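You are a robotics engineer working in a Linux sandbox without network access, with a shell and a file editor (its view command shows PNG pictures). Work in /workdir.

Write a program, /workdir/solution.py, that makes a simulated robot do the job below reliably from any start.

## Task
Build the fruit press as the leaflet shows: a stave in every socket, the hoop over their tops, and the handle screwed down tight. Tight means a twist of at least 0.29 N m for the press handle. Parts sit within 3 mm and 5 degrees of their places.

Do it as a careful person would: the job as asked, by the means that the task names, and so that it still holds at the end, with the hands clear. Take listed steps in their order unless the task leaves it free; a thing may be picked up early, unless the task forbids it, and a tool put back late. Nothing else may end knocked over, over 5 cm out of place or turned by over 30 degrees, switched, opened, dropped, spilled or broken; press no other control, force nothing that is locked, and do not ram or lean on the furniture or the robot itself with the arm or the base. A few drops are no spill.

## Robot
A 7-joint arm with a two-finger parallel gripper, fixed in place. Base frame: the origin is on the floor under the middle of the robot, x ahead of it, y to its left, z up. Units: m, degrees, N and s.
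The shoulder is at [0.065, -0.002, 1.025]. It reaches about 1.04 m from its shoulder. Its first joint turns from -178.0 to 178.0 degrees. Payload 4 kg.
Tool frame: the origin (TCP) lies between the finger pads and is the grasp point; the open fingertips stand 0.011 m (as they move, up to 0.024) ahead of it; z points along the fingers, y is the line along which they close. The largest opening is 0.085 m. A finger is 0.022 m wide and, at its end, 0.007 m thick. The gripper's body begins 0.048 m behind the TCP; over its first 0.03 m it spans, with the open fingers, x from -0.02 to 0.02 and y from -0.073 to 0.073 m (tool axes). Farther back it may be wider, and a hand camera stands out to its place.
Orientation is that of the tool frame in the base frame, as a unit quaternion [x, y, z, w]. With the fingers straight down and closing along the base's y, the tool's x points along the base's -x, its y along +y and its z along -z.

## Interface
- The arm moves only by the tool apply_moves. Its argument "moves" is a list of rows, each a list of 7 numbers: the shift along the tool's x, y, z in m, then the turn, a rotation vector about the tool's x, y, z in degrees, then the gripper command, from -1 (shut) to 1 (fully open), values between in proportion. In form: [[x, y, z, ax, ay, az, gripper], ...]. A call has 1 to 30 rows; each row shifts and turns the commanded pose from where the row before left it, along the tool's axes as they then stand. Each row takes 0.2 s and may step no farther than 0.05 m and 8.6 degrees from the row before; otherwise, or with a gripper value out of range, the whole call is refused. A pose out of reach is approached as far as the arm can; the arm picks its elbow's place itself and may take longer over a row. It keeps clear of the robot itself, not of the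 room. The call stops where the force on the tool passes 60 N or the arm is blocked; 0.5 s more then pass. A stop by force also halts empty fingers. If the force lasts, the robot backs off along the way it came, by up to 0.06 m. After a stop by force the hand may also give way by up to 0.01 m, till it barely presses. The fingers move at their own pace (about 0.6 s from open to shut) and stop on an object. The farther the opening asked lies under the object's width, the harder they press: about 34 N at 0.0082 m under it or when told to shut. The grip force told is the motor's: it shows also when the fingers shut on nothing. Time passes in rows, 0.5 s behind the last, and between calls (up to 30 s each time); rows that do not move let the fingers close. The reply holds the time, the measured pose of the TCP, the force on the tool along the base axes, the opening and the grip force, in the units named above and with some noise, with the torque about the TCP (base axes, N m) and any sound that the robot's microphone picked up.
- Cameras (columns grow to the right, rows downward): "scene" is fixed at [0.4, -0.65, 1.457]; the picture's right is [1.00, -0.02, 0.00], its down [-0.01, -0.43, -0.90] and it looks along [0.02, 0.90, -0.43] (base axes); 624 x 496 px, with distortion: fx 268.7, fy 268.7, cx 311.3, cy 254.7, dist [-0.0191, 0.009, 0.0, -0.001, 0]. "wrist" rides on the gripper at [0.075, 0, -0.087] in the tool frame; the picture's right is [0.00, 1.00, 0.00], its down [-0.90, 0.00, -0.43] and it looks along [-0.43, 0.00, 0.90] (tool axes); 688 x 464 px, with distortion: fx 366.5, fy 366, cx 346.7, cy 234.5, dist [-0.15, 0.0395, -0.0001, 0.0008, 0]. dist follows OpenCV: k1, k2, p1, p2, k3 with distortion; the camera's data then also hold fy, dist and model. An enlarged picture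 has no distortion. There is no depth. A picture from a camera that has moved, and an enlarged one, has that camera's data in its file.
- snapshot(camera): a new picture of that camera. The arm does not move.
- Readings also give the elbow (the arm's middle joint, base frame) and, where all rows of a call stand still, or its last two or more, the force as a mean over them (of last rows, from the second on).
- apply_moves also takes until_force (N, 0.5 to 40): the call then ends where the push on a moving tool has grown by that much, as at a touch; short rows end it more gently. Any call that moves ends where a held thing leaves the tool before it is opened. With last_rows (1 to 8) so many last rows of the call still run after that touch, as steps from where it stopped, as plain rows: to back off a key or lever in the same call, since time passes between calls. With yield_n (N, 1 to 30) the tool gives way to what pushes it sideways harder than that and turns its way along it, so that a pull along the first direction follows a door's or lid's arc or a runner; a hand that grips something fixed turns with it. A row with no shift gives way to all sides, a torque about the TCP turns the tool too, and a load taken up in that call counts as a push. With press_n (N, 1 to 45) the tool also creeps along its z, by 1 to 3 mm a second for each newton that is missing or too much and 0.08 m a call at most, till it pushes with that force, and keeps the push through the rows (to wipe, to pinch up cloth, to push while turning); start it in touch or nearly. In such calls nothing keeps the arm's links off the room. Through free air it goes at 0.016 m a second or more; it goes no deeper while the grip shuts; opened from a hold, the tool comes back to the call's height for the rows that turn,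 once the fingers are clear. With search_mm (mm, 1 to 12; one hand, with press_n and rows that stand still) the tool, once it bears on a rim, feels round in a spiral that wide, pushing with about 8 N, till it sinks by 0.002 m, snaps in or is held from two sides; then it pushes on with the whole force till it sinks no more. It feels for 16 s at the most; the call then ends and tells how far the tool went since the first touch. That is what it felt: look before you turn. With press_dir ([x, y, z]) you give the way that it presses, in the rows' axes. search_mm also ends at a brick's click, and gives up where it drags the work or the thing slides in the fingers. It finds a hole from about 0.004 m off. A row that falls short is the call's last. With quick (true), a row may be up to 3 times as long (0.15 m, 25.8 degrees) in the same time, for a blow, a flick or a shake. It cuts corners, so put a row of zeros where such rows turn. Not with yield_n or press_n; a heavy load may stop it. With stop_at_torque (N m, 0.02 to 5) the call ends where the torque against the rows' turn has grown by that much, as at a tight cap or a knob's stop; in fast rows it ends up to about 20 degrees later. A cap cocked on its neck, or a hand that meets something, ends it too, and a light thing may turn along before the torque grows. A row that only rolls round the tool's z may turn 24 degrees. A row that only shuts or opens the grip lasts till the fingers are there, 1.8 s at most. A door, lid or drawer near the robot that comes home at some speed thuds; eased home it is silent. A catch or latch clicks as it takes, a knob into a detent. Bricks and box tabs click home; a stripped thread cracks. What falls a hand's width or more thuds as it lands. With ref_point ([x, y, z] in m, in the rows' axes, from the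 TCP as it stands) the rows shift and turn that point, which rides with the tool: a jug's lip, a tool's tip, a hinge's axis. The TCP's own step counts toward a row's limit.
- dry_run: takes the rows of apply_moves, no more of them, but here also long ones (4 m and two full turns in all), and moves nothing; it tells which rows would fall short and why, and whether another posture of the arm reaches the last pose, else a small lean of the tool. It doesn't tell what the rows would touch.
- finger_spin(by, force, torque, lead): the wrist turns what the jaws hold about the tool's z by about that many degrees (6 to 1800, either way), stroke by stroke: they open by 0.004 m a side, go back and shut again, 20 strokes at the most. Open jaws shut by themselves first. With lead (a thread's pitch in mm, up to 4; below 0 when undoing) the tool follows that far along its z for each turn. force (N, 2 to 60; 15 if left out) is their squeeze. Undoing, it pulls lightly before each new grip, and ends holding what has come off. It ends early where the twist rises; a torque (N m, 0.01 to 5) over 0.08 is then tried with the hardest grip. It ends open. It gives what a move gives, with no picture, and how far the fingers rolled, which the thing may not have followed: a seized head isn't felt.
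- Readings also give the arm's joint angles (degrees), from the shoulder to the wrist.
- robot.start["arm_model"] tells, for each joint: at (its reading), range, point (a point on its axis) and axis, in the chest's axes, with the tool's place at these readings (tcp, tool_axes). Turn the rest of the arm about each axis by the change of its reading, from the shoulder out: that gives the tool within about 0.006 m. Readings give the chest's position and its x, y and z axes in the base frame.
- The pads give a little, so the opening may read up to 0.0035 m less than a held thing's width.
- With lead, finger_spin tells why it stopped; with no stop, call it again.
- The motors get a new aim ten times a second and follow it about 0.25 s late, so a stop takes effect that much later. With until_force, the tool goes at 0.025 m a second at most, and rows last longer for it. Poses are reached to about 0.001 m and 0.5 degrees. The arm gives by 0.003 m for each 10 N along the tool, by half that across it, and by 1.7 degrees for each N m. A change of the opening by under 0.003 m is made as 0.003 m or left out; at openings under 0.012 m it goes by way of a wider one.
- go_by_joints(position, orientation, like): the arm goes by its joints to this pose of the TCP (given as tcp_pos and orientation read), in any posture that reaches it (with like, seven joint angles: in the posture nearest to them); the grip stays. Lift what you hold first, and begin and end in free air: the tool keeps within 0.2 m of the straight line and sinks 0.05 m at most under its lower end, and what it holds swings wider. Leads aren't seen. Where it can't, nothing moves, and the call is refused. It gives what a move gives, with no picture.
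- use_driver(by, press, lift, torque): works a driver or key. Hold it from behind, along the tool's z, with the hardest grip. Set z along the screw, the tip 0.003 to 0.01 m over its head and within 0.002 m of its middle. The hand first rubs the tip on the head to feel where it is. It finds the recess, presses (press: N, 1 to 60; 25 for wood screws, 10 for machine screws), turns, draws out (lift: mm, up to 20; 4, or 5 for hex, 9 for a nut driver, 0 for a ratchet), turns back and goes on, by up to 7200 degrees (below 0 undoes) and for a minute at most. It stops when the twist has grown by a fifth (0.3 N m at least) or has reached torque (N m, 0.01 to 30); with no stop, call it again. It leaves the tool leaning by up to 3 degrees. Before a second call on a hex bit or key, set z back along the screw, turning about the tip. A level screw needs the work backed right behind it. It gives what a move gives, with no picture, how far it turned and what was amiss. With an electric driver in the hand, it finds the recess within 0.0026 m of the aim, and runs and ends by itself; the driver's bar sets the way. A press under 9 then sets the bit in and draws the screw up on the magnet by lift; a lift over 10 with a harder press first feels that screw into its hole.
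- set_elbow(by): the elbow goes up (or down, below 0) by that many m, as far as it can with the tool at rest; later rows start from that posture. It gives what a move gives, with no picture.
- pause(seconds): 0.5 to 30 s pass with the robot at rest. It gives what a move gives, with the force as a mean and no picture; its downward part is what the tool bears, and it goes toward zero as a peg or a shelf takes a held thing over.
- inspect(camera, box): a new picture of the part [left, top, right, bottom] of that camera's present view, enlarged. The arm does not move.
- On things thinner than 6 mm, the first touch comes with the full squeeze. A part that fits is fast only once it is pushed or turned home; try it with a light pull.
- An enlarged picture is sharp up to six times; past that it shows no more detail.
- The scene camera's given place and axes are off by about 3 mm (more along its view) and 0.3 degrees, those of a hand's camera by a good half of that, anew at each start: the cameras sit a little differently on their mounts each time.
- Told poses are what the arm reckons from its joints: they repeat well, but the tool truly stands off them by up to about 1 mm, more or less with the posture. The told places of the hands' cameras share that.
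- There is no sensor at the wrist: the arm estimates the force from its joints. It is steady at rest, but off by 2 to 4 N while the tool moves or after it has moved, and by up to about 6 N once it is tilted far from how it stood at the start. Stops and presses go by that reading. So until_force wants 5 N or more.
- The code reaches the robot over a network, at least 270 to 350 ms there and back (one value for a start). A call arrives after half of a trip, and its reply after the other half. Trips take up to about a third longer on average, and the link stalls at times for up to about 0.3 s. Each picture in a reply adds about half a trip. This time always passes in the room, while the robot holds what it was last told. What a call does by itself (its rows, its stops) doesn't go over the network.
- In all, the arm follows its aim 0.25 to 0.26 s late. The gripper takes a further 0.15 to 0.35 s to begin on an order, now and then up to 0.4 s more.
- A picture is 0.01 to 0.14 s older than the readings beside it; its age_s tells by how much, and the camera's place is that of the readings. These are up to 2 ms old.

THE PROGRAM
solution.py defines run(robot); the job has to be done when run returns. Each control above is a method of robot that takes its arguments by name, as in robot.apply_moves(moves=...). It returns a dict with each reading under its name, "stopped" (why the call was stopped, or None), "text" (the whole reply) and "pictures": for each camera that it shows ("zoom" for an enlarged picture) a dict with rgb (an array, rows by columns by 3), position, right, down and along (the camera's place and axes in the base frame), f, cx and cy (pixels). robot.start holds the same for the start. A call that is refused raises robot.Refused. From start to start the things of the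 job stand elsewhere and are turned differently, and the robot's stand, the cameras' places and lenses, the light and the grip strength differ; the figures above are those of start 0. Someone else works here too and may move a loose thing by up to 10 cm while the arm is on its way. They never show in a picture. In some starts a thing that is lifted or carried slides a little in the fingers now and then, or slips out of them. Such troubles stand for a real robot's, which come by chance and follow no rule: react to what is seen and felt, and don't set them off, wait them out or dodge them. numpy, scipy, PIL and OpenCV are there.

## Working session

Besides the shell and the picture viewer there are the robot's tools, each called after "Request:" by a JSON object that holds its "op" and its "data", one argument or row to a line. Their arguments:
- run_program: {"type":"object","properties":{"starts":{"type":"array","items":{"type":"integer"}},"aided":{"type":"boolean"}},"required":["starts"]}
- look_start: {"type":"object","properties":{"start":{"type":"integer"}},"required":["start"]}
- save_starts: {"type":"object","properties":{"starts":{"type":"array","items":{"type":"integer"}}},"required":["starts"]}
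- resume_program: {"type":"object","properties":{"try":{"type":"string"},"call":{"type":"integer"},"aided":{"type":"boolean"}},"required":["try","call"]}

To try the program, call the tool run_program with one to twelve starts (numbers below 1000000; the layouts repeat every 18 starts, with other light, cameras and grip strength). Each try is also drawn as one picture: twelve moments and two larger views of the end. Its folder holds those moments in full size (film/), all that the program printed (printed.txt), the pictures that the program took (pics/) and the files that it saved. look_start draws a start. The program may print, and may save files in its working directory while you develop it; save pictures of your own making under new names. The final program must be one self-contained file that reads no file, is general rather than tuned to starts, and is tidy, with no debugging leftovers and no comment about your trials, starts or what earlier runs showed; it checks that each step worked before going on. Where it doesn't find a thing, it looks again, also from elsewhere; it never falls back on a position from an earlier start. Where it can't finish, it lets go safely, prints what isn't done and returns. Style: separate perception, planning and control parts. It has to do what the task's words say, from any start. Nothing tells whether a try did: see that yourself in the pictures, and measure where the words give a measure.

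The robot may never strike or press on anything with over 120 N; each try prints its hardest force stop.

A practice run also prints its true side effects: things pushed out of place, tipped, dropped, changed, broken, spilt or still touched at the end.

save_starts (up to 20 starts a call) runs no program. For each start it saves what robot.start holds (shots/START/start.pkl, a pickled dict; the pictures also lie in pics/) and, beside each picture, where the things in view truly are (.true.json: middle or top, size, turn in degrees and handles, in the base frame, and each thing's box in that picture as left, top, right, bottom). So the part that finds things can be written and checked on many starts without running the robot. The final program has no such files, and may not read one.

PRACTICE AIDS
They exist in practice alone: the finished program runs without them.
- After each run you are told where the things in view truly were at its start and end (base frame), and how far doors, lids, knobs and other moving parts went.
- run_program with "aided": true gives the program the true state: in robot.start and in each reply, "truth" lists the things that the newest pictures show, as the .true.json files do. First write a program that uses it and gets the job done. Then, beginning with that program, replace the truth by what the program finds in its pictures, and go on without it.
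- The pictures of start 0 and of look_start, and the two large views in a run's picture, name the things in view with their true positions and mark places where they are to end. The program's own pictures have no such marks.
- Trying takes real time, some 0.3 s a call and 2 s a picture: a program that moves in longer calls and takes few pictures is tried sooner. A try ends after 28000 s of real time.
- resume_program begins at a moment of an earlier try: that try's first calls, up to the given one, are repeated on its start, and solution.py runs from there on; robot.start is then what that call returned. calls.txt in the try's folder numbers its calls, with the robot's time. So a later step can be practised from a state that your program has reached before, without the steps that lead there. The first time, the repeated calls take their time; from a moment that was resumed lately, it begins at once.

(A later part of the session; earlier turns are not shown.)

Request:
{"op": "run_program", "data": {
  "starts": [1119,1058,1019,1038,1023,1047,1016,1062,1114,1069,1071,1101]
}}

```text
start 1119: the program ran to its end; ended at 1265 s after 591 calls; force stops 0; side effects: none; picture: runs/038_start1119/film.png
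truly, at the start (base frame, m): fruit press pan middle [0.631, 0.01, 0.843], turned -88.0 degrees; pressing plate middle [0.585, -0.183, 0.755], turned 95.0 degrees; pressing block middle [0.468, -0.395, 0.758], turned 59.0 degrees; pressing block middle [0.43, -0.149, 0.758], turned 144.0 degrees; pressing block middle [0.438, -0.234, 0.758], turned 143.0 degrees; thrust collar middle [0.435, -0.317, 0.746], turned 12.0 degrees; oak stave middle [0.49, 0.174, 0.746], turned -117.0 degrees; oak stave middle [0.475, 0.238, 0.746], turned -90.0 degrees; oak stave middle [0.493, 0.287, 0.746], turned -88.0 degrees; oak stave middle [0.483, 0.343, 0.746], turned -82.0 degrees; oak stave middle [0.478, 0.403, 0.746], turned -87.0 degrees; oak stave middle [0.464, 0.474, 0.746], turned -94.0 degrees; oak stave middle [0.687, 0.163, 0.746], turned -74.0 degrees; oak stave middle [0.639, 0.243, 0.746], turned -96.0 degrees; oak stave middle [0.64, 0.295, 0.746], turned -98.0 degrees; oak stave middle [0.638, 0.344, 0.746], turned -92.0 degrees
truly, at the end (base frame, m): fruit press pan middle [0.631, 0.01, 0.843], turned -88.0 degrees; pressing plate middle [0.642, 0.011, 0.795], turned 110.0 degrees; pressing block middle [0.643, 0.01, 0.9], turned 105.0 degrees; pressing block middle [0.644, 0.01, 0.864], turned 124.0 degrees; pressing block middle [0.643, 0.01, 0.828], turned 138.0 degrees; thrust collar middle [0.642, 0.01, 0.924], turned 60.0 degrees; oak stave middle [0.661, -0.051, 0.842], turned -163.0 degrees; oak stave middle [0.705, -0.004, 0.842], turned 77.0 degrees; oak stave middle [0.705, 0.029, 0.842], turned 107.0 degrees; oak stave middle [0.687, 0.057, 0.842], turned 137.0 degrees; oak stave middle [0.581, 0.025, 0.842], turned 77.0 degrees; oak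 stave middle [0.596, 0.054, 0.842], turned 47.0 degrees; oak stave middle [0.624, 0.071, 0.842], turned 17.0 degrees; oak stave middle [0.69, -0.034, 0.842], turned 47.0 degrees; oak stave middle [0.599, -0.036, 0.842], turned -43.0 degrees; oak stave middle [0.582, -0.008, 0.842], turned 107.0 degrees
built 19

start 1058: the program ran to its end; ended at 1409 s after 680 calls; force stops 0; side effects: none; picture: runs/038_start1058/film.png
truly, at the start (base frame, m): fruit press pan middle [0.322, -0.493, 0.843], turned -137.0 degrees; pressing plate middle [0.218, -0.646, 0.755], turned 129.0 degrees; pressing block middle [0.11, -0.584, 0.758], turned -45.0 degrees; pressing block middle [-0.038, -0.656, 0.758], turned -90.0 degrees; pressing block middle [-0.012, -0.55, 0.758], turned -177.0 degrees; thrust collar middle [0.195, -0.353, 0.746], turned -35.0 degrees; oak stave middle [0.342, -0.286, 0.746], turned -136.0 degrees; oak stave middle [0.365, -0.234, 0.746], turned -139.0 degrees; oak stave middle [0.386, -0.188, 0.746], turned -140.0 degrees; oak stave middle [0.436, -0.153, 0.746], turned -143.0 degrees; oak stave middle [0.47, -0.115, 0.746], turned -133.0 degrees; oak stave middle [0.593, -0.094, 0.746], turned -127.0 degrees; oak stave middle [0.433, -0.398, 0.746], turned -136.0 degrees; oak stave middle [0.478, -0.371, 0.746], turned -141.0 degrees; oak stave middle [0.584, -0.371, 0.746], turned -135.0 degrees; oak stave middle [0.56, -0.288, 0.746], turned -132.0 degrees
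truly, at the end (base frame, m): fruit press pan middle [0.322, -0.493, 0.843], turned -137.0 degrees; pressing plate middle [0.331, -0.502, 0.795], turned 64.0 degrees; pressing block middle [0.33, -0.503, 0.9], turned -73.0 degrees; pressing block middle [0.33, -0.502, 0.864], turned -117.0 degrees; thrust collar middle [0.331, -0.502, 0.924], turned -23.0 degrees; oak stave middle [0.301, -0.445, 0.842], turned 28.0 degrees; oak stave middle [0.333, -0.438, 0.842], turned -2.0 degrees; oak stave middle [0.364, -0.448, 0.842], turned 148.0 degrees; oak stave middle [0.266, -0.499, 0.842], turned -92.0 degrees; oak stave middle [0.276, -0.467, 0.842], turned -122.0 degrees; oak stave middle [0.274, -0.532, 0.842], turned 118.0 degrees; oak stave middle [0.384, -0.536, 0.842], turned 58.0 degrees; oak stave middle [0.296, -0.556, 0.842], turned -32.0 degrees; oak stave middle [0.36, -0.559, 0.842], turned 28.0 degrees; oak stave middle [0.328, -0.566, 0.842], turned -2.0 degrees; oak stave middle [0.394, -0.505, 0.842], turned -92.0 degrees
Setback: a part slipped out of the fingers.
built 19

start 1019: the program ran to its end; ended at 1414 s after 671 calls; force stops 0; side effects: none; picture: runs/038_start1019/film.png
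truly, at the start (base frame, m): fruit press pan middle [0.418, 0.487, 0.843], turned -46.0 degrees; pressing plate middle [0.562, 0.333, 0.755], turned -168.0 degrees; pressing block middle [0.445, 0.259, 0.758], turned -87.0 degrees; pressing block middle [0.345, 0.33, 0.758], turned 151.0 degrees; pressing block middle [0.669, 0.033, 0.758], turned -90.0 degrees; thrust collar middle [0.508, 0.222, 0.746], turned 41.0 degrees; oak stave middle [0.215, 0.487, 0.746], turned -53.0 degrees; oak stave middle [0.175, 0.514, 0.746], turned -45.0 degrees; oak stave middle [0.127, 0.536, 0.746], turned -35.0 degrees; oak stave middle [0.101, 0.599, 0.746], turned -49.0 degrees; oak stave middle [0.045, 0.618, 0.746], turned -43.0 degrees; oak stave middle [0.0, 0.686, 0.746], turned -82.0 degrees; oak stave middle [0.36, 0.632, 0.746], turned -47.0 degrees; oak stave middle [0.332, 0.668, 0.746], turned -41.0 degrees; oak stave middle [0.283, 0.688, 0.746], turned -46.0 degrees; oak stave middle [0.226, 0.711, 0.746], turned -42.0 degrees
truly, at the end (base frame, m): fruit press pan middle [0.418, 0.487, 0.843], turned -46.0 degrees; pressing plate middle [0.426, 0.496, 0.795], turned -155.0 degrees; pressing block middle [0.427, 0.495, 0.864], turned 117.0 degrees; pressing block middle [0.426, 0.496, 0.9], turned -32.0 degrees; thrust collar middle [0.427, 0.495, 0.924], turned 72.0 degrees; oak stave middle [0.372, 0.528, 0.842], turned -121.0 degrees; oak stave middle [0.481, 0.462, 0.842], turned 59.0 degrees; oak stave middle [0.482, 0.527, 0.842], turned -61.0 degrees; oak stave middle [0.425, 0.431, 0.842], turned -1.0 degrees; oak stave middle [0.363, 0.497, 0.842], turned -91.0 degrees; oak stave middle [0.458, 0.44, 0.842], turned 29.0 degrees; oak stave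 middle [0.395, 0.552, 0.842], turned -151.0 degrees; oak stave middle [0.428, 0.56, 0.842], turned 179.0 degrees; oak stave middle [0.49, 0.494, 0.842], turned 89.0 degrees; oak stave middle [0.46, 0.55, 0.842], turned 149.0 degrees; oak stave middle [0.37, 0.465, 0.842], turned 119.0 degrees
Setback: a part slipped out of the fingers.
Setback: a part slipped out of the fingers.
Setback: a part slipped out of the fingers.
built 19

start 1038: the program ran to its end; ended at 1313 s after 603 calls; force stops 0; side effects: none; picture: runs/038_start1038/film.png
truly, at the start (base frame, m): fruit press pan middle [0.507, 0.442, 0.843], turned -45.0 degrees; pressing plate middle [0.715, 0.373, 0.755], turned -56.0 degrees; pressing block middle [0.401, 0.236, 0.758], turned 165.0 degrees; pressing block middle [0.674, 0.141, 0.758], turned 126.0 degrees; pressing block middle [0.794, 0.004, 0.758], turned -33.0 degrees; thrust collar middle [0.549, 0.226, 0.746], turned 37.0 degrees; oak stave middle [0.301, 0.432, 0.746], turned -52.0 degrees; oak stave middle [0.277, 0.481, 0.746], turned -46.0 degrees; oak stave middle [0.245, 0.515, 0.746], turned -51.0 degrees; oak stave middle [0.199, 0.544, 0.746], turned -50.0 degrees; oak stave middle [0.145, 0.563, 0.746], turned -46.0 degrees; oak stave middle [0.117, 0.599, 0.746], turned -51.0 degrees; oak stave middle [0.426, 0.556, 0.746], turned -50.0 degrees; oak stave middle [0.39, 0.594, 0.746], turned -43.0 degrees; oak stave middle [0.351, 0.638, 0.746], turned -45.0 degrees; oak stave middle [0.314, 0.675, 0.746], turned -43.0 degrees
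truly, at the end (base frame, m): fruit press pan middle [0.507, 0.442, 0.843], turned -45.0 degrees; pressing plate middle [0.516, 0.451, 0.795], turned -40.0 degrees; pressing block middle [0.516, 0.451, 0.828], turned 137.0 degrees; pressing block middle [0.516, 0.451, 0.864], turned 141.0 degrees; pressing block middle [0.516, 0.451, 0.9], turned 48.0 degrees; thrust collar middle [0.516, 0.451, 0.924], turned 61.0 degrees; oak stave middle [0.461, 0.419, 0.842], turned 121.0 degrees; oak stave middle [0.483, 0.506, 0.842], turned -150.0 degrees; oak stave middle [0.548, 0.395, 0.842], turned 31.0 degrees; oak stave middle [0.515, 0.515, 0.842], turned -180.0 degrees; oak stave middle [0.452, 0.45, 0.842], turned 90.0 degrees; oak stave middle [0.46, 0.482, 0.842], turned 60.0 degrees; oak stave middle [0.579, 0.451, 0.842], turned 90.0 degrees; oak stave middle [0.571, 0.419, 0.842], turned -120.0 degrees; oak stave middle [0.548, 0.506, 0.842], turned 150.0 degrees; oak stave middle [0.516, 0.387, 0.842], turned -180.0 degrees
Setback: the stave met something before the table.
built 19

start 1023: the program ran to its end; ended at 1430 s after 657 calls; force stops 0; side effects: none; picture: runs/038_start1023/film.png
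truly, at the start (base frame, m): fruit press pan middle [0.41, 0.413, 0.843], turned -44.0 degrees; pressing plate middle [0.657, 0.333, 0.755], turned 143.0 degrees; pressing block middle [0.44, 0.186, 0.758], turned 116.0 degrees; pressing block middle [0.578, 0.063, 0.758], turned -59.0 degrees; pressing block middle [0.678, 0.165, 0.758], turned 149.0 degrees; thrust collar middle [0.503, 0.154, 0.746], turned -78.0 degrees; oak stave middle [0.239, 0.436, 0.746], turned -48.0 degrees; oak stave middle [0.194, 0.469, 0.746], turned -38.0 degrees; oak stave middle [0.165, 0.506, 0.746], turned -43.0 degrees; oak stave middle [0.114, 0.532, 0.746], turned -47.0 degrees; oak stave middle [0.078, 0.551, 0.746], turned -45.0 degrees; oak stave middle [0.057, 0.701, 0.746], turned -44.0 degrees; oak stave middle [0.356, 0.554, 0.746], turned -42.0 degrees; oak stave middle [0.314, 0.59, 0.746], turned -40.0 degrees; oak stave middle [0.267, 0.613, 0.746], turned -46.0 degrees; oak stave middle [0.215, 0.635, 0.746], turned -40.0 degrees
truly, at the end (base frame, m): fruit press pan middle [0.41, 0.412, 0.843], turned -44.0 degrees; pressing plate middle [0.418, 0.42, 0.795], turned -170.0 degrees; pressing block middle [0.417, 0.421, 0.9], turned -15.0 degrees; pressing block middle [0.418, 0.42, 0.864], turned -168.0 degrees; thrust collar middle [0.417, 0.421, 0.924], turned -45.0 degrees; oak stave middle [0.449, 0.477, 0.842], turned 151.0 degrees; oak stave middle [0.451, 0.366, 0.842], turned -149.0 degrees; oak stave middle [0.419, 0.357, 0.842], turned -179.0 degrees; oak stave middle [0.363, 0.389, 0.842], turned 121.0 degrees; oak stave middle [0.354, 0.42, 0.842], turned 91.0 degrees; oak stave middle [0.362, 0.452, 0.842], turned -119.0 degrees; oak stave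 middle [0.474, 0.389, 0.842], turned -120.0 degrees; oak stave middle [0.482, 0.421, 0.842], turned 90.0 degrees; oak stave middle [0.473, 0.454, 0.842], turned 120.0 degrees; oak stave middle [0.417, 0.485, 0.842], turned -179.0 degrees; oak stave middle [0.386, 0.476, 0.842], turned -149.0 degrees
Setback: the stave did not go into its socket.
Setback: the stave did not go into its socket.
built 19

start 1047: the program ran to its end; ended at 1305 s after 616 calls; force stops 0; side effects: none; picture: runs/038_start1047/film.png
truly, at the start (base frame, m): fruit press pan middle [0.631, 0.01, 0.843], turned -88.0 degrees; pressing plate middle [0.585, -0.184, 0.755], turned 95.0 degrees; pressing block middle [0.468, -0.395, 0.758], turned 59.0 degrees; pressing block middle [0.43, -0.149, 0.758], turned 144.0 degrees; pressing block middle [0.438, -0.234, 0.758], turned 143.0 degrees; thrust collar middle [0.435, -0.317, 0.746], turned 11.0 degrees; oak stave middle [0.49, 0.174, 0.746], turned -117.0 degrees; oak stave middle [0.475, 0.238, 0.746], turned -90.0 degrees; oak stave middle [0.493, 0.287, 0.746], turned -88.0 degrees; oak stave middle [0.483, 0.343, 0.746], turned -82.0 degrees; oak stave middle [0.478, 0.402, 0.746], turned -87.0 degrees; oak stave middle [0.464, 0.474, 0.746], turned -95.0 degrees; oak stave middle [0.687, 0.163, 0.746], turned -74.0 degrees; oak stave middle [0.639, 0.243, 0.746], turned -96.0 degrees; oak stave middle [0.641, 0.295, 0.746], turned -98.0 degrees; oak stave middle [0.638, 0.344, 0.746], turned -92.0 degrees
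truly, at the end (base frame, m): fruit press pan middle [0.631, 0.01, 0.843], turned -88.0 degrees; pressing plate middle [0.643, 0.01, 0.795], turned 112.0 degrees; pressing block middle [0.642, 0.01, 0.9], turned 105.0 degrees; pressing block middle [0.643, 0.009, 0.864], turned 126.0 degrees; thrust collar middle [0.643, 0.009, 0.924], turned 57.0 degrees; oak stave middle [0.661, -0.051, 0.842], turned -163.0 degrees; oak stave middle [0.704, 0.028, 0.842], turned 107.0 degrees; oak stave middle [0.687, 0.057, 0.842], turned 137.0 degrees; oak stave middle [0.596, 0.054, 0.842], turned 47.0 degrees; oak stave middle [0.624, 0.071, 0.842], turned 17.0 degrees; oak stave middle [0.69, -0.034, 0.842], turned 47.0 degrees; oak stave middle [0.599, -0.037, 0.842], turned -43.0 degrees; oak stave middle [0.582, -0.009, 0.842], turned 107.0 degrees; oak stave middle [0.628, -0.052, 0.842], turned -13.0 degrees; basket hoop middle [0.643, 0.01, 0.898], turned -107.0 degrees; press handle middle [0.643, 0.01, 0.944], turned -109.0 degrees
Setback: the fingers did not get a good hold of the stave.
Setback: the collar is not seen in its place.
built 19

start 1016: the program ran to its end; ended at 1349 s after 615 calls; force stops 0; side effects: none; picture: runs/038_start1016/film.png
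truly, at the start (base frame, m): fruit press pan middle [0.656, 0.158, 0.843], turned -44.0 degrees; pressing plate middle [0.872, 0.072, 0.755], turned -15.0 degrees; pressing block middle [0.746, -0.135, 0.758], turned -152.0 degrees; pressing block middle [0.855, -0.12, 0.758], turned 79.0 degrees; pressing block middle [0.788, -0.049, 0.758], turned 82.0 degrees; thrust collar middle [0.674, -0.04, 0.746], turned -15.0 degrees; oak stave middle [0.504, 0.2, 0.746], turned -41.0 degrees; oak stave middle [0.418, 0.203, 0.746], turned -44.0 degrees; oak stave middle [0.415, 0.272, 0.746], turned -47.0 degrees; oak stave middle [0.389, 0.308, 0.746], turned -44.0 degrees; oak stave middle [0.329, 0.316, 0.746], turned -36.0 degrees; oak stave middle [0.281, 0.381, 0.746], turned -53.0 degrees; oak stave middle [0.634, 0.334, 0.746], turned -55.0 degrees; oak stave middle [0.551, 0.325, 0.746], turned -49.0 degrees; oak stave middle [0.53, 0.386, 0.746], turned -51.0 degrees; oak stave middle [0.488, 0.414, 0.746], turned -41.0 degrees
truly, at the end (base frame, m): fruit press pan middle [0.656, 0.158, 0.843], turned -44.0 degrees; pressing plate middle [0.664, 0.167, 0.795], turned 27.0 degrees; pressing block middle [0.664, 0.167, 0.828], turned -122.0 degrees; pressing block middle [0.664, 0.167, 0.9], turned 155.0 degrees; pressing block middle [0.664, 0.167, 0.864], turned 113.0 degrees; thrust collar middle [0.664, 0.167, 0.924], turned 14.0 degrees; oak stave middle [0.72, 0.135, 0.842], turned 61.0 degrees; oak stave middle [0.6, 0.166, 0.842], turned 90.0 degrees; oak stave middle [0.633, 0.111, 0.842], turned -30.0 degrees; oak stave middle [0.609, 0.135, 0.842], turned 121.0 degrees; oak stave middle [0.609, 0.198, 0.842], turned -119.0 degrees; oak stave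 middle [0.697, 0.111, 0.842], turned -150.0 degrees; oak stave middle [0.665, 0.102, 0.842], turned 0.0 degrees; oak stave middle [0.728, 0.167, 0.842], turned 90.0 degrees; oak stave middle [0.664, 0.231, 0.842], turned -180.0 degrees; oak stave middle [0.632, 0.222, 0.842], turned -150.0 degrees
Setback: the fingers did not get a good hold of the stave.
built 19

start 1062: the program ran to its end; ended at 1364 s after 644 calls; force stops 0; side effects: none; picture: runs/038_start1062/film.png
truly, at the start (base frame, m): fruit press pan middle [0.612, 0.333, 0.843], turned 48.0 degrees; pressing plate middle [0.769, 0.22, 0.755], turned -46.0 degrees; pressing block middle [0.586, 0.124, 0.758], turned 15.0 degrees; pressing block middle [0.646, 0.038, 0.758], turned 32.0 degrees; pressing block middle [0.684, 0.168, 0.758], turned 115.0 degrees; thrust collar middle [0.378, 0.278, 0.746], turned -49.0 degrees; oak stave middle [0.418, 0.396, 0.746], turned -48.0 degrees; oak stave middle [0.331, 0.376, 0.746], turned -43.0 degrees; oak stave middle [0.282, 0.477, 0.746], turned -50.0 degrees; oak stave middle [0.216, 0.479, 0.746], turned -41.0 degrees; oak stave middle [0.214, 0.55, 0.746], turned -39.0 degrees; oak stave middle [0.168, 0.69, 0.746], turned -57.0 degrees; oak stave middle [0.507, 0.541, 0.746], turned -27.0 degrees; oak stave middle [0.422, 0.556, 0.746], turned -48.0 degrees; oak stave middle [0.399, 0.606, 0.746], turned -49.0 degrees; oak stave middle [0.352, 0.62, 0.746], turned -44.0 degrees
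truly, at the end (base frame, m): fruit press pan middle [0.612, 0.333, 0.843], turned 48.0 degrees; pressing plate middle [0.604, 0.341, 0.795], turned 34.0 degrees; pressing block middle [0.603, 0.342, 0.864], turned 14.0 degrees; pressing block middle [0.603, 0.341, 0.9], turned 73.0 degrees; thrust collar middle [0.603, 0.341, 0.924], turned -70.0 degrees; oak stave middle [0.545, 0.369, 0.842], turned 63.0 degrees; oak stave middle [0.539, 0.336, 0.842], turned 93.0 degrees; oak stave middle [0.549, 0.305, 0.842], turned 123.0 degrees; oak stave middle [0.66, 0.312, 0.842], turned -117.0 degrees; oak stave middle [0.666, 0.345, 0.842], turned -87.0 degrees; oak stave middle [0.574, 0.283, 0.842], turned -27.0 degrees; oak stave middle [0.631, 0.398, 0.842], turned -27.0 degrees; oak stave middle [0.599, 0.405, 0.842], turned 4.0 degrees; oak stave middle [0.606, 0.277, 0.842], turned 3.0 degrees; oak stave middle [0.638, 0.288, 0.842], turned -147.0 degrees; oak stave middle [0.568, 0.394, 0.842], turned 33.0 degrees
Setback: the stave does not lie as it did.
Setback: a part slipped out of the fingers.
Setback: a part slipped out of the fingers.
Setback: a part slipped out of the fingers.
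built 19

start 1114: the program ran to its end; ended at 1303 s after 627 calls; force stops 0; side effects: none; picture: runs/038_start1114/film.png
truly, at the start (base frame, m): fruit press pan middle [0.644, 0.019, 0.843], turned -87.0 degrees; pressing plate middle [0.682, -0.202, 0.755], turned 99.0 degrees; pressing block middle [0.472, 0.112, 0.758], turned 35.0 degrees; pressing block middle [0.494, -0.415, 0.758], turned -80.0 degrees; pressing block middle [0.555, -0.325, 0.758], turned 131.0 degrees; thrust collar middle [0.538, -0.211, 0.746], turned 110.0 degrees; oak stave middle [0.535, 0.185, 0.746], turned -89.0 degrees; oak stave middle [0.534, 0.242, 0.746], turned -94.0 degrees; oak stave middle [0.507, 0.303, 0.746], turned -88.0 degrees; oak stave middle [0.528, 0.35, 0.746], turned -85.0 degrees; oak stave middle [0.494, 0.4, 0.746], turned -90.0 degrees; oak stave middle [0.508, 0.459, 0.746], turned -106.0 degrees; oak stave middle [0.709, 0.16, 0.746], turned -82.0 degrees; oak stave middle [0.687, 0.238, 0.746], turned -91.0 degrees; oak stave middle [0.713, 0.296, 0.746], turned -88.0 degrees; oak stave middle [0.719, 0.345, 0.746], turned -91.0 degrees
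truly, at the end (base frame, m): fruit press pan middle [0.644, 0.019, 0.843], turned -87.0 degrees; pressing plate middle [0.655, 0.02, 0.795], turned 115.0 degrees; pressing block middle [0.655, 0.02, 0.828], turned -8.0 degrees; pressing block middle [0.657, 0.02, 0.9], turned -19.0 degrees; pressing block middle [0.655, 0.02, 0.864], turned 165.0 degrees; thrust collar middle [0.656, 0.019, 0.924], turned 142.0 degrees; oak stave middle [0.703, -0.024, 0.842], turned 48.0 degrees; oak stave middle [0.593, 0.033, 0.842], turned -102.0 degrees; oak stave middle [0.608, 0.062, 0.842], turned -132.0 degrees; oak stave middle [0.613, -0.028, 0.842], turned -42.0 degrees; oak stave middle [0.595, 0.0, 0.842], turned 108.0 degrees; oak stave middle [0.636, 0.08, 0.842], turned 18.0 degrees; oak stave middle [0.675, -0.041, 0.842], turned -162.0 degrees; oak stave middle [0.717, 0.039, 0.842], turned 108.0 degrees; oak stave middle [0.699, 0.067, 0.842], turned -42.0 degrees; oak stave middle [0.669, 0.082, 0.842], turned -12.0 degrees
Setback: the stave does not lie as it did.
built 19

start 1069: the program ran to its end; ended at 1461 s after 675 calls; force stops 0; side effects: none; picture: runs/038_start1069/film.png
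truly, at the start (base frame, m): fruit press pan middle [0.637, -0.049, 0.843], turned -89.0 degrees; pressing plate middle [0.603, -0.302, 0.755], turned -52.0 degrees; pressing block middle [0.436, -0.431, 0.758], turned -41.0 degrees; pressing block middle [0.444, -0.348, 0.758], turned -69.0 degrees; pressing block middle [0.407, -0.151, 0.758], turned 110.0 degrees; thrust collar middle [0.555, -0.194, 0.746], turned 170.0 degrees; oak stave middle [0.47, 0.092, 0.746], turned -98.0 degrees; oak stave middle [0.464, 0.146, 0.746], turned -87.0 degrees; oak stave middle [0.466, 0.191, 0.746], turned -87.0 degrees; oak stave middle [0.453, 0.234, 0.746], turned -92.0 degrees; oak stave middle [0.467, 0.283, 0.746], turned -96.0 degrees; oak stave middle [0.495, 0.348, 0.746], turned -98.0 degrees; oak stave middle [0.678, 0.082, 0.746], turned -91.0 degrees; oak stave middle [0.679, 0.132, 0.746], turned -92.0 degrees; oak stave middle [0.632, 0.191, 0.746], turned -101.0 degrees; oak stave middle [0.614, 0.247, 0.746], turned -94.0 degrees
truly, at the end (base frame, m): fruit press pan middle [0.637, -0.049, 0.843], turned -89.0 degrees; pressing plate middle [0.65, -0.049, 0.795], turned -6.0 degrees; pressing block middle [0.65, -0.049, 0.9], turned 24.0 degrees; pressing block middle [0.649, -0.048, 0.864], turned -57.0 degrees; thrust collar middle [0.65, -0.049, 0.924], turned -168.0 degrees; oak stave middle [0.587, -0.033, 0.842], turned 76.0 degrees; oak stave middle [0.631, 0.013, 0.842], turned -164.0 degrees; oak stave middle [0.603, -0.005, 0.842], turned -134.0 degrees; oak stave middle [0.587, -0.065, 0.842], turned 106.0 degrees; oak stave middle [0.604, -0.094, 0.842], turned 136.0 degrees; oak stave middle [0.694, -0.003, 0.842], turned 136.0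 degrees; oak stave middle [0.633, -0.11, 0.842], turned -14.0 degrees; oak stave middle [0.71, -0.032, 0.842], turned 106.0 degrees; oak stave middle [0.666, -0.11, 0.842], turned 16.0 degrees; oak stave middle [0.711, -0.064, 0.842], turned 76.0 degrees; oak stave middle [0.694, -0.094, 0.842], turned -134.0 degrees
Setback: a part slipped out of the fingers.
Setback: a part slipped out of the fingers.
Setback: a part slipped out of the fingers.
built 19

start 1071: the program ran to its end; ended at 1820 s after 799 calls; force stops 0; side effects: none; picture: runs/038_start1071/film.png
truly, at the start (base frame, m): fruit press pan middle [0.488, 0.324, 0.843], turned -52.0 degrees; pressing plate middle [0.675, 0.221, 0.755], turned -40.0 degrees; pressing block middle [0.51, 0.111, 0.758], turned 17.0 degrees; pressing block middle [0.652, 0.064, 0.758], turned -32.0 degrees; pressing block middle [0.727, 0.008, 0.758], turned 32.0 degrees; thrust collar middle [0.719, 0.103, 0.746], turned -96.0 degrees; oak stave middle [0.261, 0.323, 0.746], turned -42.0 degrees; oak stave middle [0.232, 0.362, 0.746], turned -40.0 degrees; oak stave middle [0.194, 0.403, 0.746], turned -42.0 degrees; oak stave middle [0.171, 0.445, 0.746], turned -42.0 degrees; oak stave middle [0.112, 0.465, 0.746], turned -46.0 degrees; oak stave middle [0.065, 0.515, 0.746], turned -73.0 degrees; oak stave middle [0.385, 0.437, 0.746], turned -36.0 degrees; oak stave middle [0.398, 0.532, 0.746], turned -40.0 degrees; oak stave middle [0.323, 0.533, 0.746], turned -50.0 degrees; oak stave middle [0.28, 0.571, 0.746], turned -46.0 degrees
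truly, at the end (base frame, m): fruit press pan middle [0.488, 0.324, 0.843], turned -52.0 degrees; pressing plate middle [0.498, 0.33, 0.795], turned -16.0 degrees; pressing block middle [0.497, 0.331, 0.828], turned 26.0 degrees; pressing block middle [0.498, 0.331, 0.864], turned -73.0 degrees; pressing block middle [0.497, 0.33, 0.9], turned 68.0 degrees; thrust collar middle [0.497, 0.331, 0.924], turned 140.0 degrees; oak stave middle [0.434, 0.339, 0.842], turned -97.0 degrees; oak stave middle [0.447, 0.37, 0.842], turned -127.0 degrees; oak stave middle [0.439, 0.306, 0.842], turned -67.0 degrees; oak stave middle [0.459, 0.28, 0.842], turned -37.0 degrees; oak stave middle [0.537, 0.382, 0.842], turned 143.0 degrees; oak stave middle [0.557, 0.356, 0.842], turned -67.0 degrees; oak stave middle [0.506, 0.395, 0.842], turned -7.0 degrees; oak stave middle [0.561, 0.323, 0.842], turned 82.0 degrees; oak stave middle [0.548, 0.293, 0.842], turned 53.0 degrees; oak stave middle [0.522, 0.272, 0.842], turned 23.0 degrees
Setback: a part slipped out of the fingers.
Setback: a part slipped out of the fingers.
Setback: a part slipped out of the fingers.
Setback: the fingers did not get a good hold of the stave.
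Setback: a part slipped out of the fingers.
Setback: a part slipped out of the fingers.
Setback: no pose within reach is clear.
Setback: the collar does not lie as it did.
built 19

start 1101: the program ran to its end; ended at 2622 s after 1112 calls; force stops 0; side effects: none; picture: runs/038_start1101/film.png
truly, at the start (base frame, m): fruit press pan middle [0.631, 0.01, 0.843], turned -88.0 degrees; pressing plate middle [0.585, -0.184, 0.755], turned 95.0 degrees; pressing block middle [0.468, -0.395, 0.758], turned 59.0 degrees; pressing block middle [0.43, -0.149, 0.758], turned 144.0 degrees; pressing block middle [0.438, -0.234, 0.758], turned 143.0 degrees; thrust collar middle [0.435, -0.317, 0.746], turned 11.0 degrees; oak stave middle [0.49, 0.174, 0.746], turned -117.0 degrees; oak stave middle [0.475, 0.238, 0.746], turned -90.0 degrees; oak stave middle [0.493, 0.287, 0.746], turned -88.0 degrees; oak stave middle [0.483, 0.343, 0.746], turned -82.0 degrees; oak stave middle [0.478, 0.402, 0.746], turned -87.0 degrees; oak stave middle [0.464, 0.474, 0.746], turned -95.0 degrees; oak stave middle [0.687, 0.163, 0.746], turned -74.0 degrees; oak stave middle [0.639, 0.243, 0.746], turned -96.0 degrees; oak stave middle [0.641, 0.295, 0.746], turned -98.0 degrees; oak stave middle [0.638, 0.344, 0.746], turned -92.0 degrees
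truly, at the end (base frame, m): fruit press pan middle [0.631, 0.01, 0.843], turned -88.0 degrees; pressing plate middle [0.643, 0.01, 0.795], turned 113.0 degrees; pressing block middle [0.644, 0.011, 0.9], turned 110.0 degrees; pressing block middle [0.642, 0.011, 0.864], turned 124.0 degrees; pressing block middle [0.643, 0.011, 0.828], turned 138.0 degrees; thrust collar middle [0.643, 0.011, 0.924], turned 57.0 degrees; oak stave middle [0.661, -0.051, 0.842], turned -163.0 degrees; oak stave middle [0.705, 0.029, 0.842], turned 107.0 degrees; oak stave middle [0.581, -0.008, 0.842], turned -73.0 degrees; oak stave middle [0.581, 0.025, 0.842], turned 77.0 degrees; oak stave middle [0.596, 0.055, 0.842], turned 47.0 degrees; oak stave middle [0.624, 0.072, 0.842], turned -163.0 degrees; oak stave middle [0.689, -0.034, 0.842], turned 47.0 degrees; oak stave middle [0.628, -0.052, 0.842], turned -13.0 degrees; oak stave middle [0.599, -0.036, 0.842], turned -43.0 degrees; oak stave middle [0.657, 0.073, 0.842], turned -13.0 degrees
Setback: the fingers did not get a good hold of the stave.
Setback: a part slipped out of the fingers.
Setback: a part slipped out of the fingers.
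Setback: a part slipped out of the fingers.
Setback: a part slipped out of the fingers.
Setback: a part slipped out of the fingers.
Setback: a part slipped out of the fingers.
Setback: a part slipped out of the fingers.
Setback: the handle is not seen in its place.
Setback: no handle can be taken.
Setback: no handle can be taken.
Setback: no handle can be taken.
Setback: no handle can be taken.
Setback: no handle can be taken.
Setback: no handle can be taken.
Setback: no handle can be taken.
Setback: no handle can be taken.
Setback: no handle can be taken.
Setback: no handle can be taken.
GAVE UP Setback('no handle can be taken') ['1 x handle', 'tightening the handle']
built 18
```

```bash
cd /workdir; ls runs | tail -15; cat runs/038_start1101/printed.txt | tail -50; grep FAIL /tmp/syn_d.txt | head; tail -3 /tmp/syn_d.txt
```

```text
031_start85
031_start86
031_start89
038_start1016
038_start1019
038_start1023
038_start1038
038_start1047
038_start1058
038_start1062
038_start1069
038_start1071
038_start1101
038_start1114
038_start1119
Setback: the fingers did not get a good hold of the stave.
Setback: a part slipped out of the fingers.
Setback: a part slipped out of the fingers.
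Setback: a part slipped out of the fingers.
Setback: a part slipped out of the fingers.
Setback: a part slipped out of the fingers.
Setback: a part slipped out of the fingers.
Setback: a part slipped out of the fingers.
Setback: the handle is not seen in its place.
Setback: no handle can be taken.
Setback: no handle can be taken.
Setback: no handle can be taken.
Setback: no handle can be taken.
Setback: no handle can be taken.
Setback: no handle can be taken.
Setback: no handle can be taken.
Setback: no handle can be taken.
Setback: no handle can be taken.
Setback: no handle can be taken.
GAVE UP Setback('no handle can be taken') ['1 x handle', 'tightening the handle']
built 18
241 [10, 9, 10, 1] pan 0.55 -6 table 2 ok ['move stave'] 33s
242 [13, 1, 7, 15] pan 0.60 -11 table 2 ok ['move stave'] 39s
243 [12, 5, 12, 7] pan 0.59 25 table 53 ok ['move stave'] 37s
```

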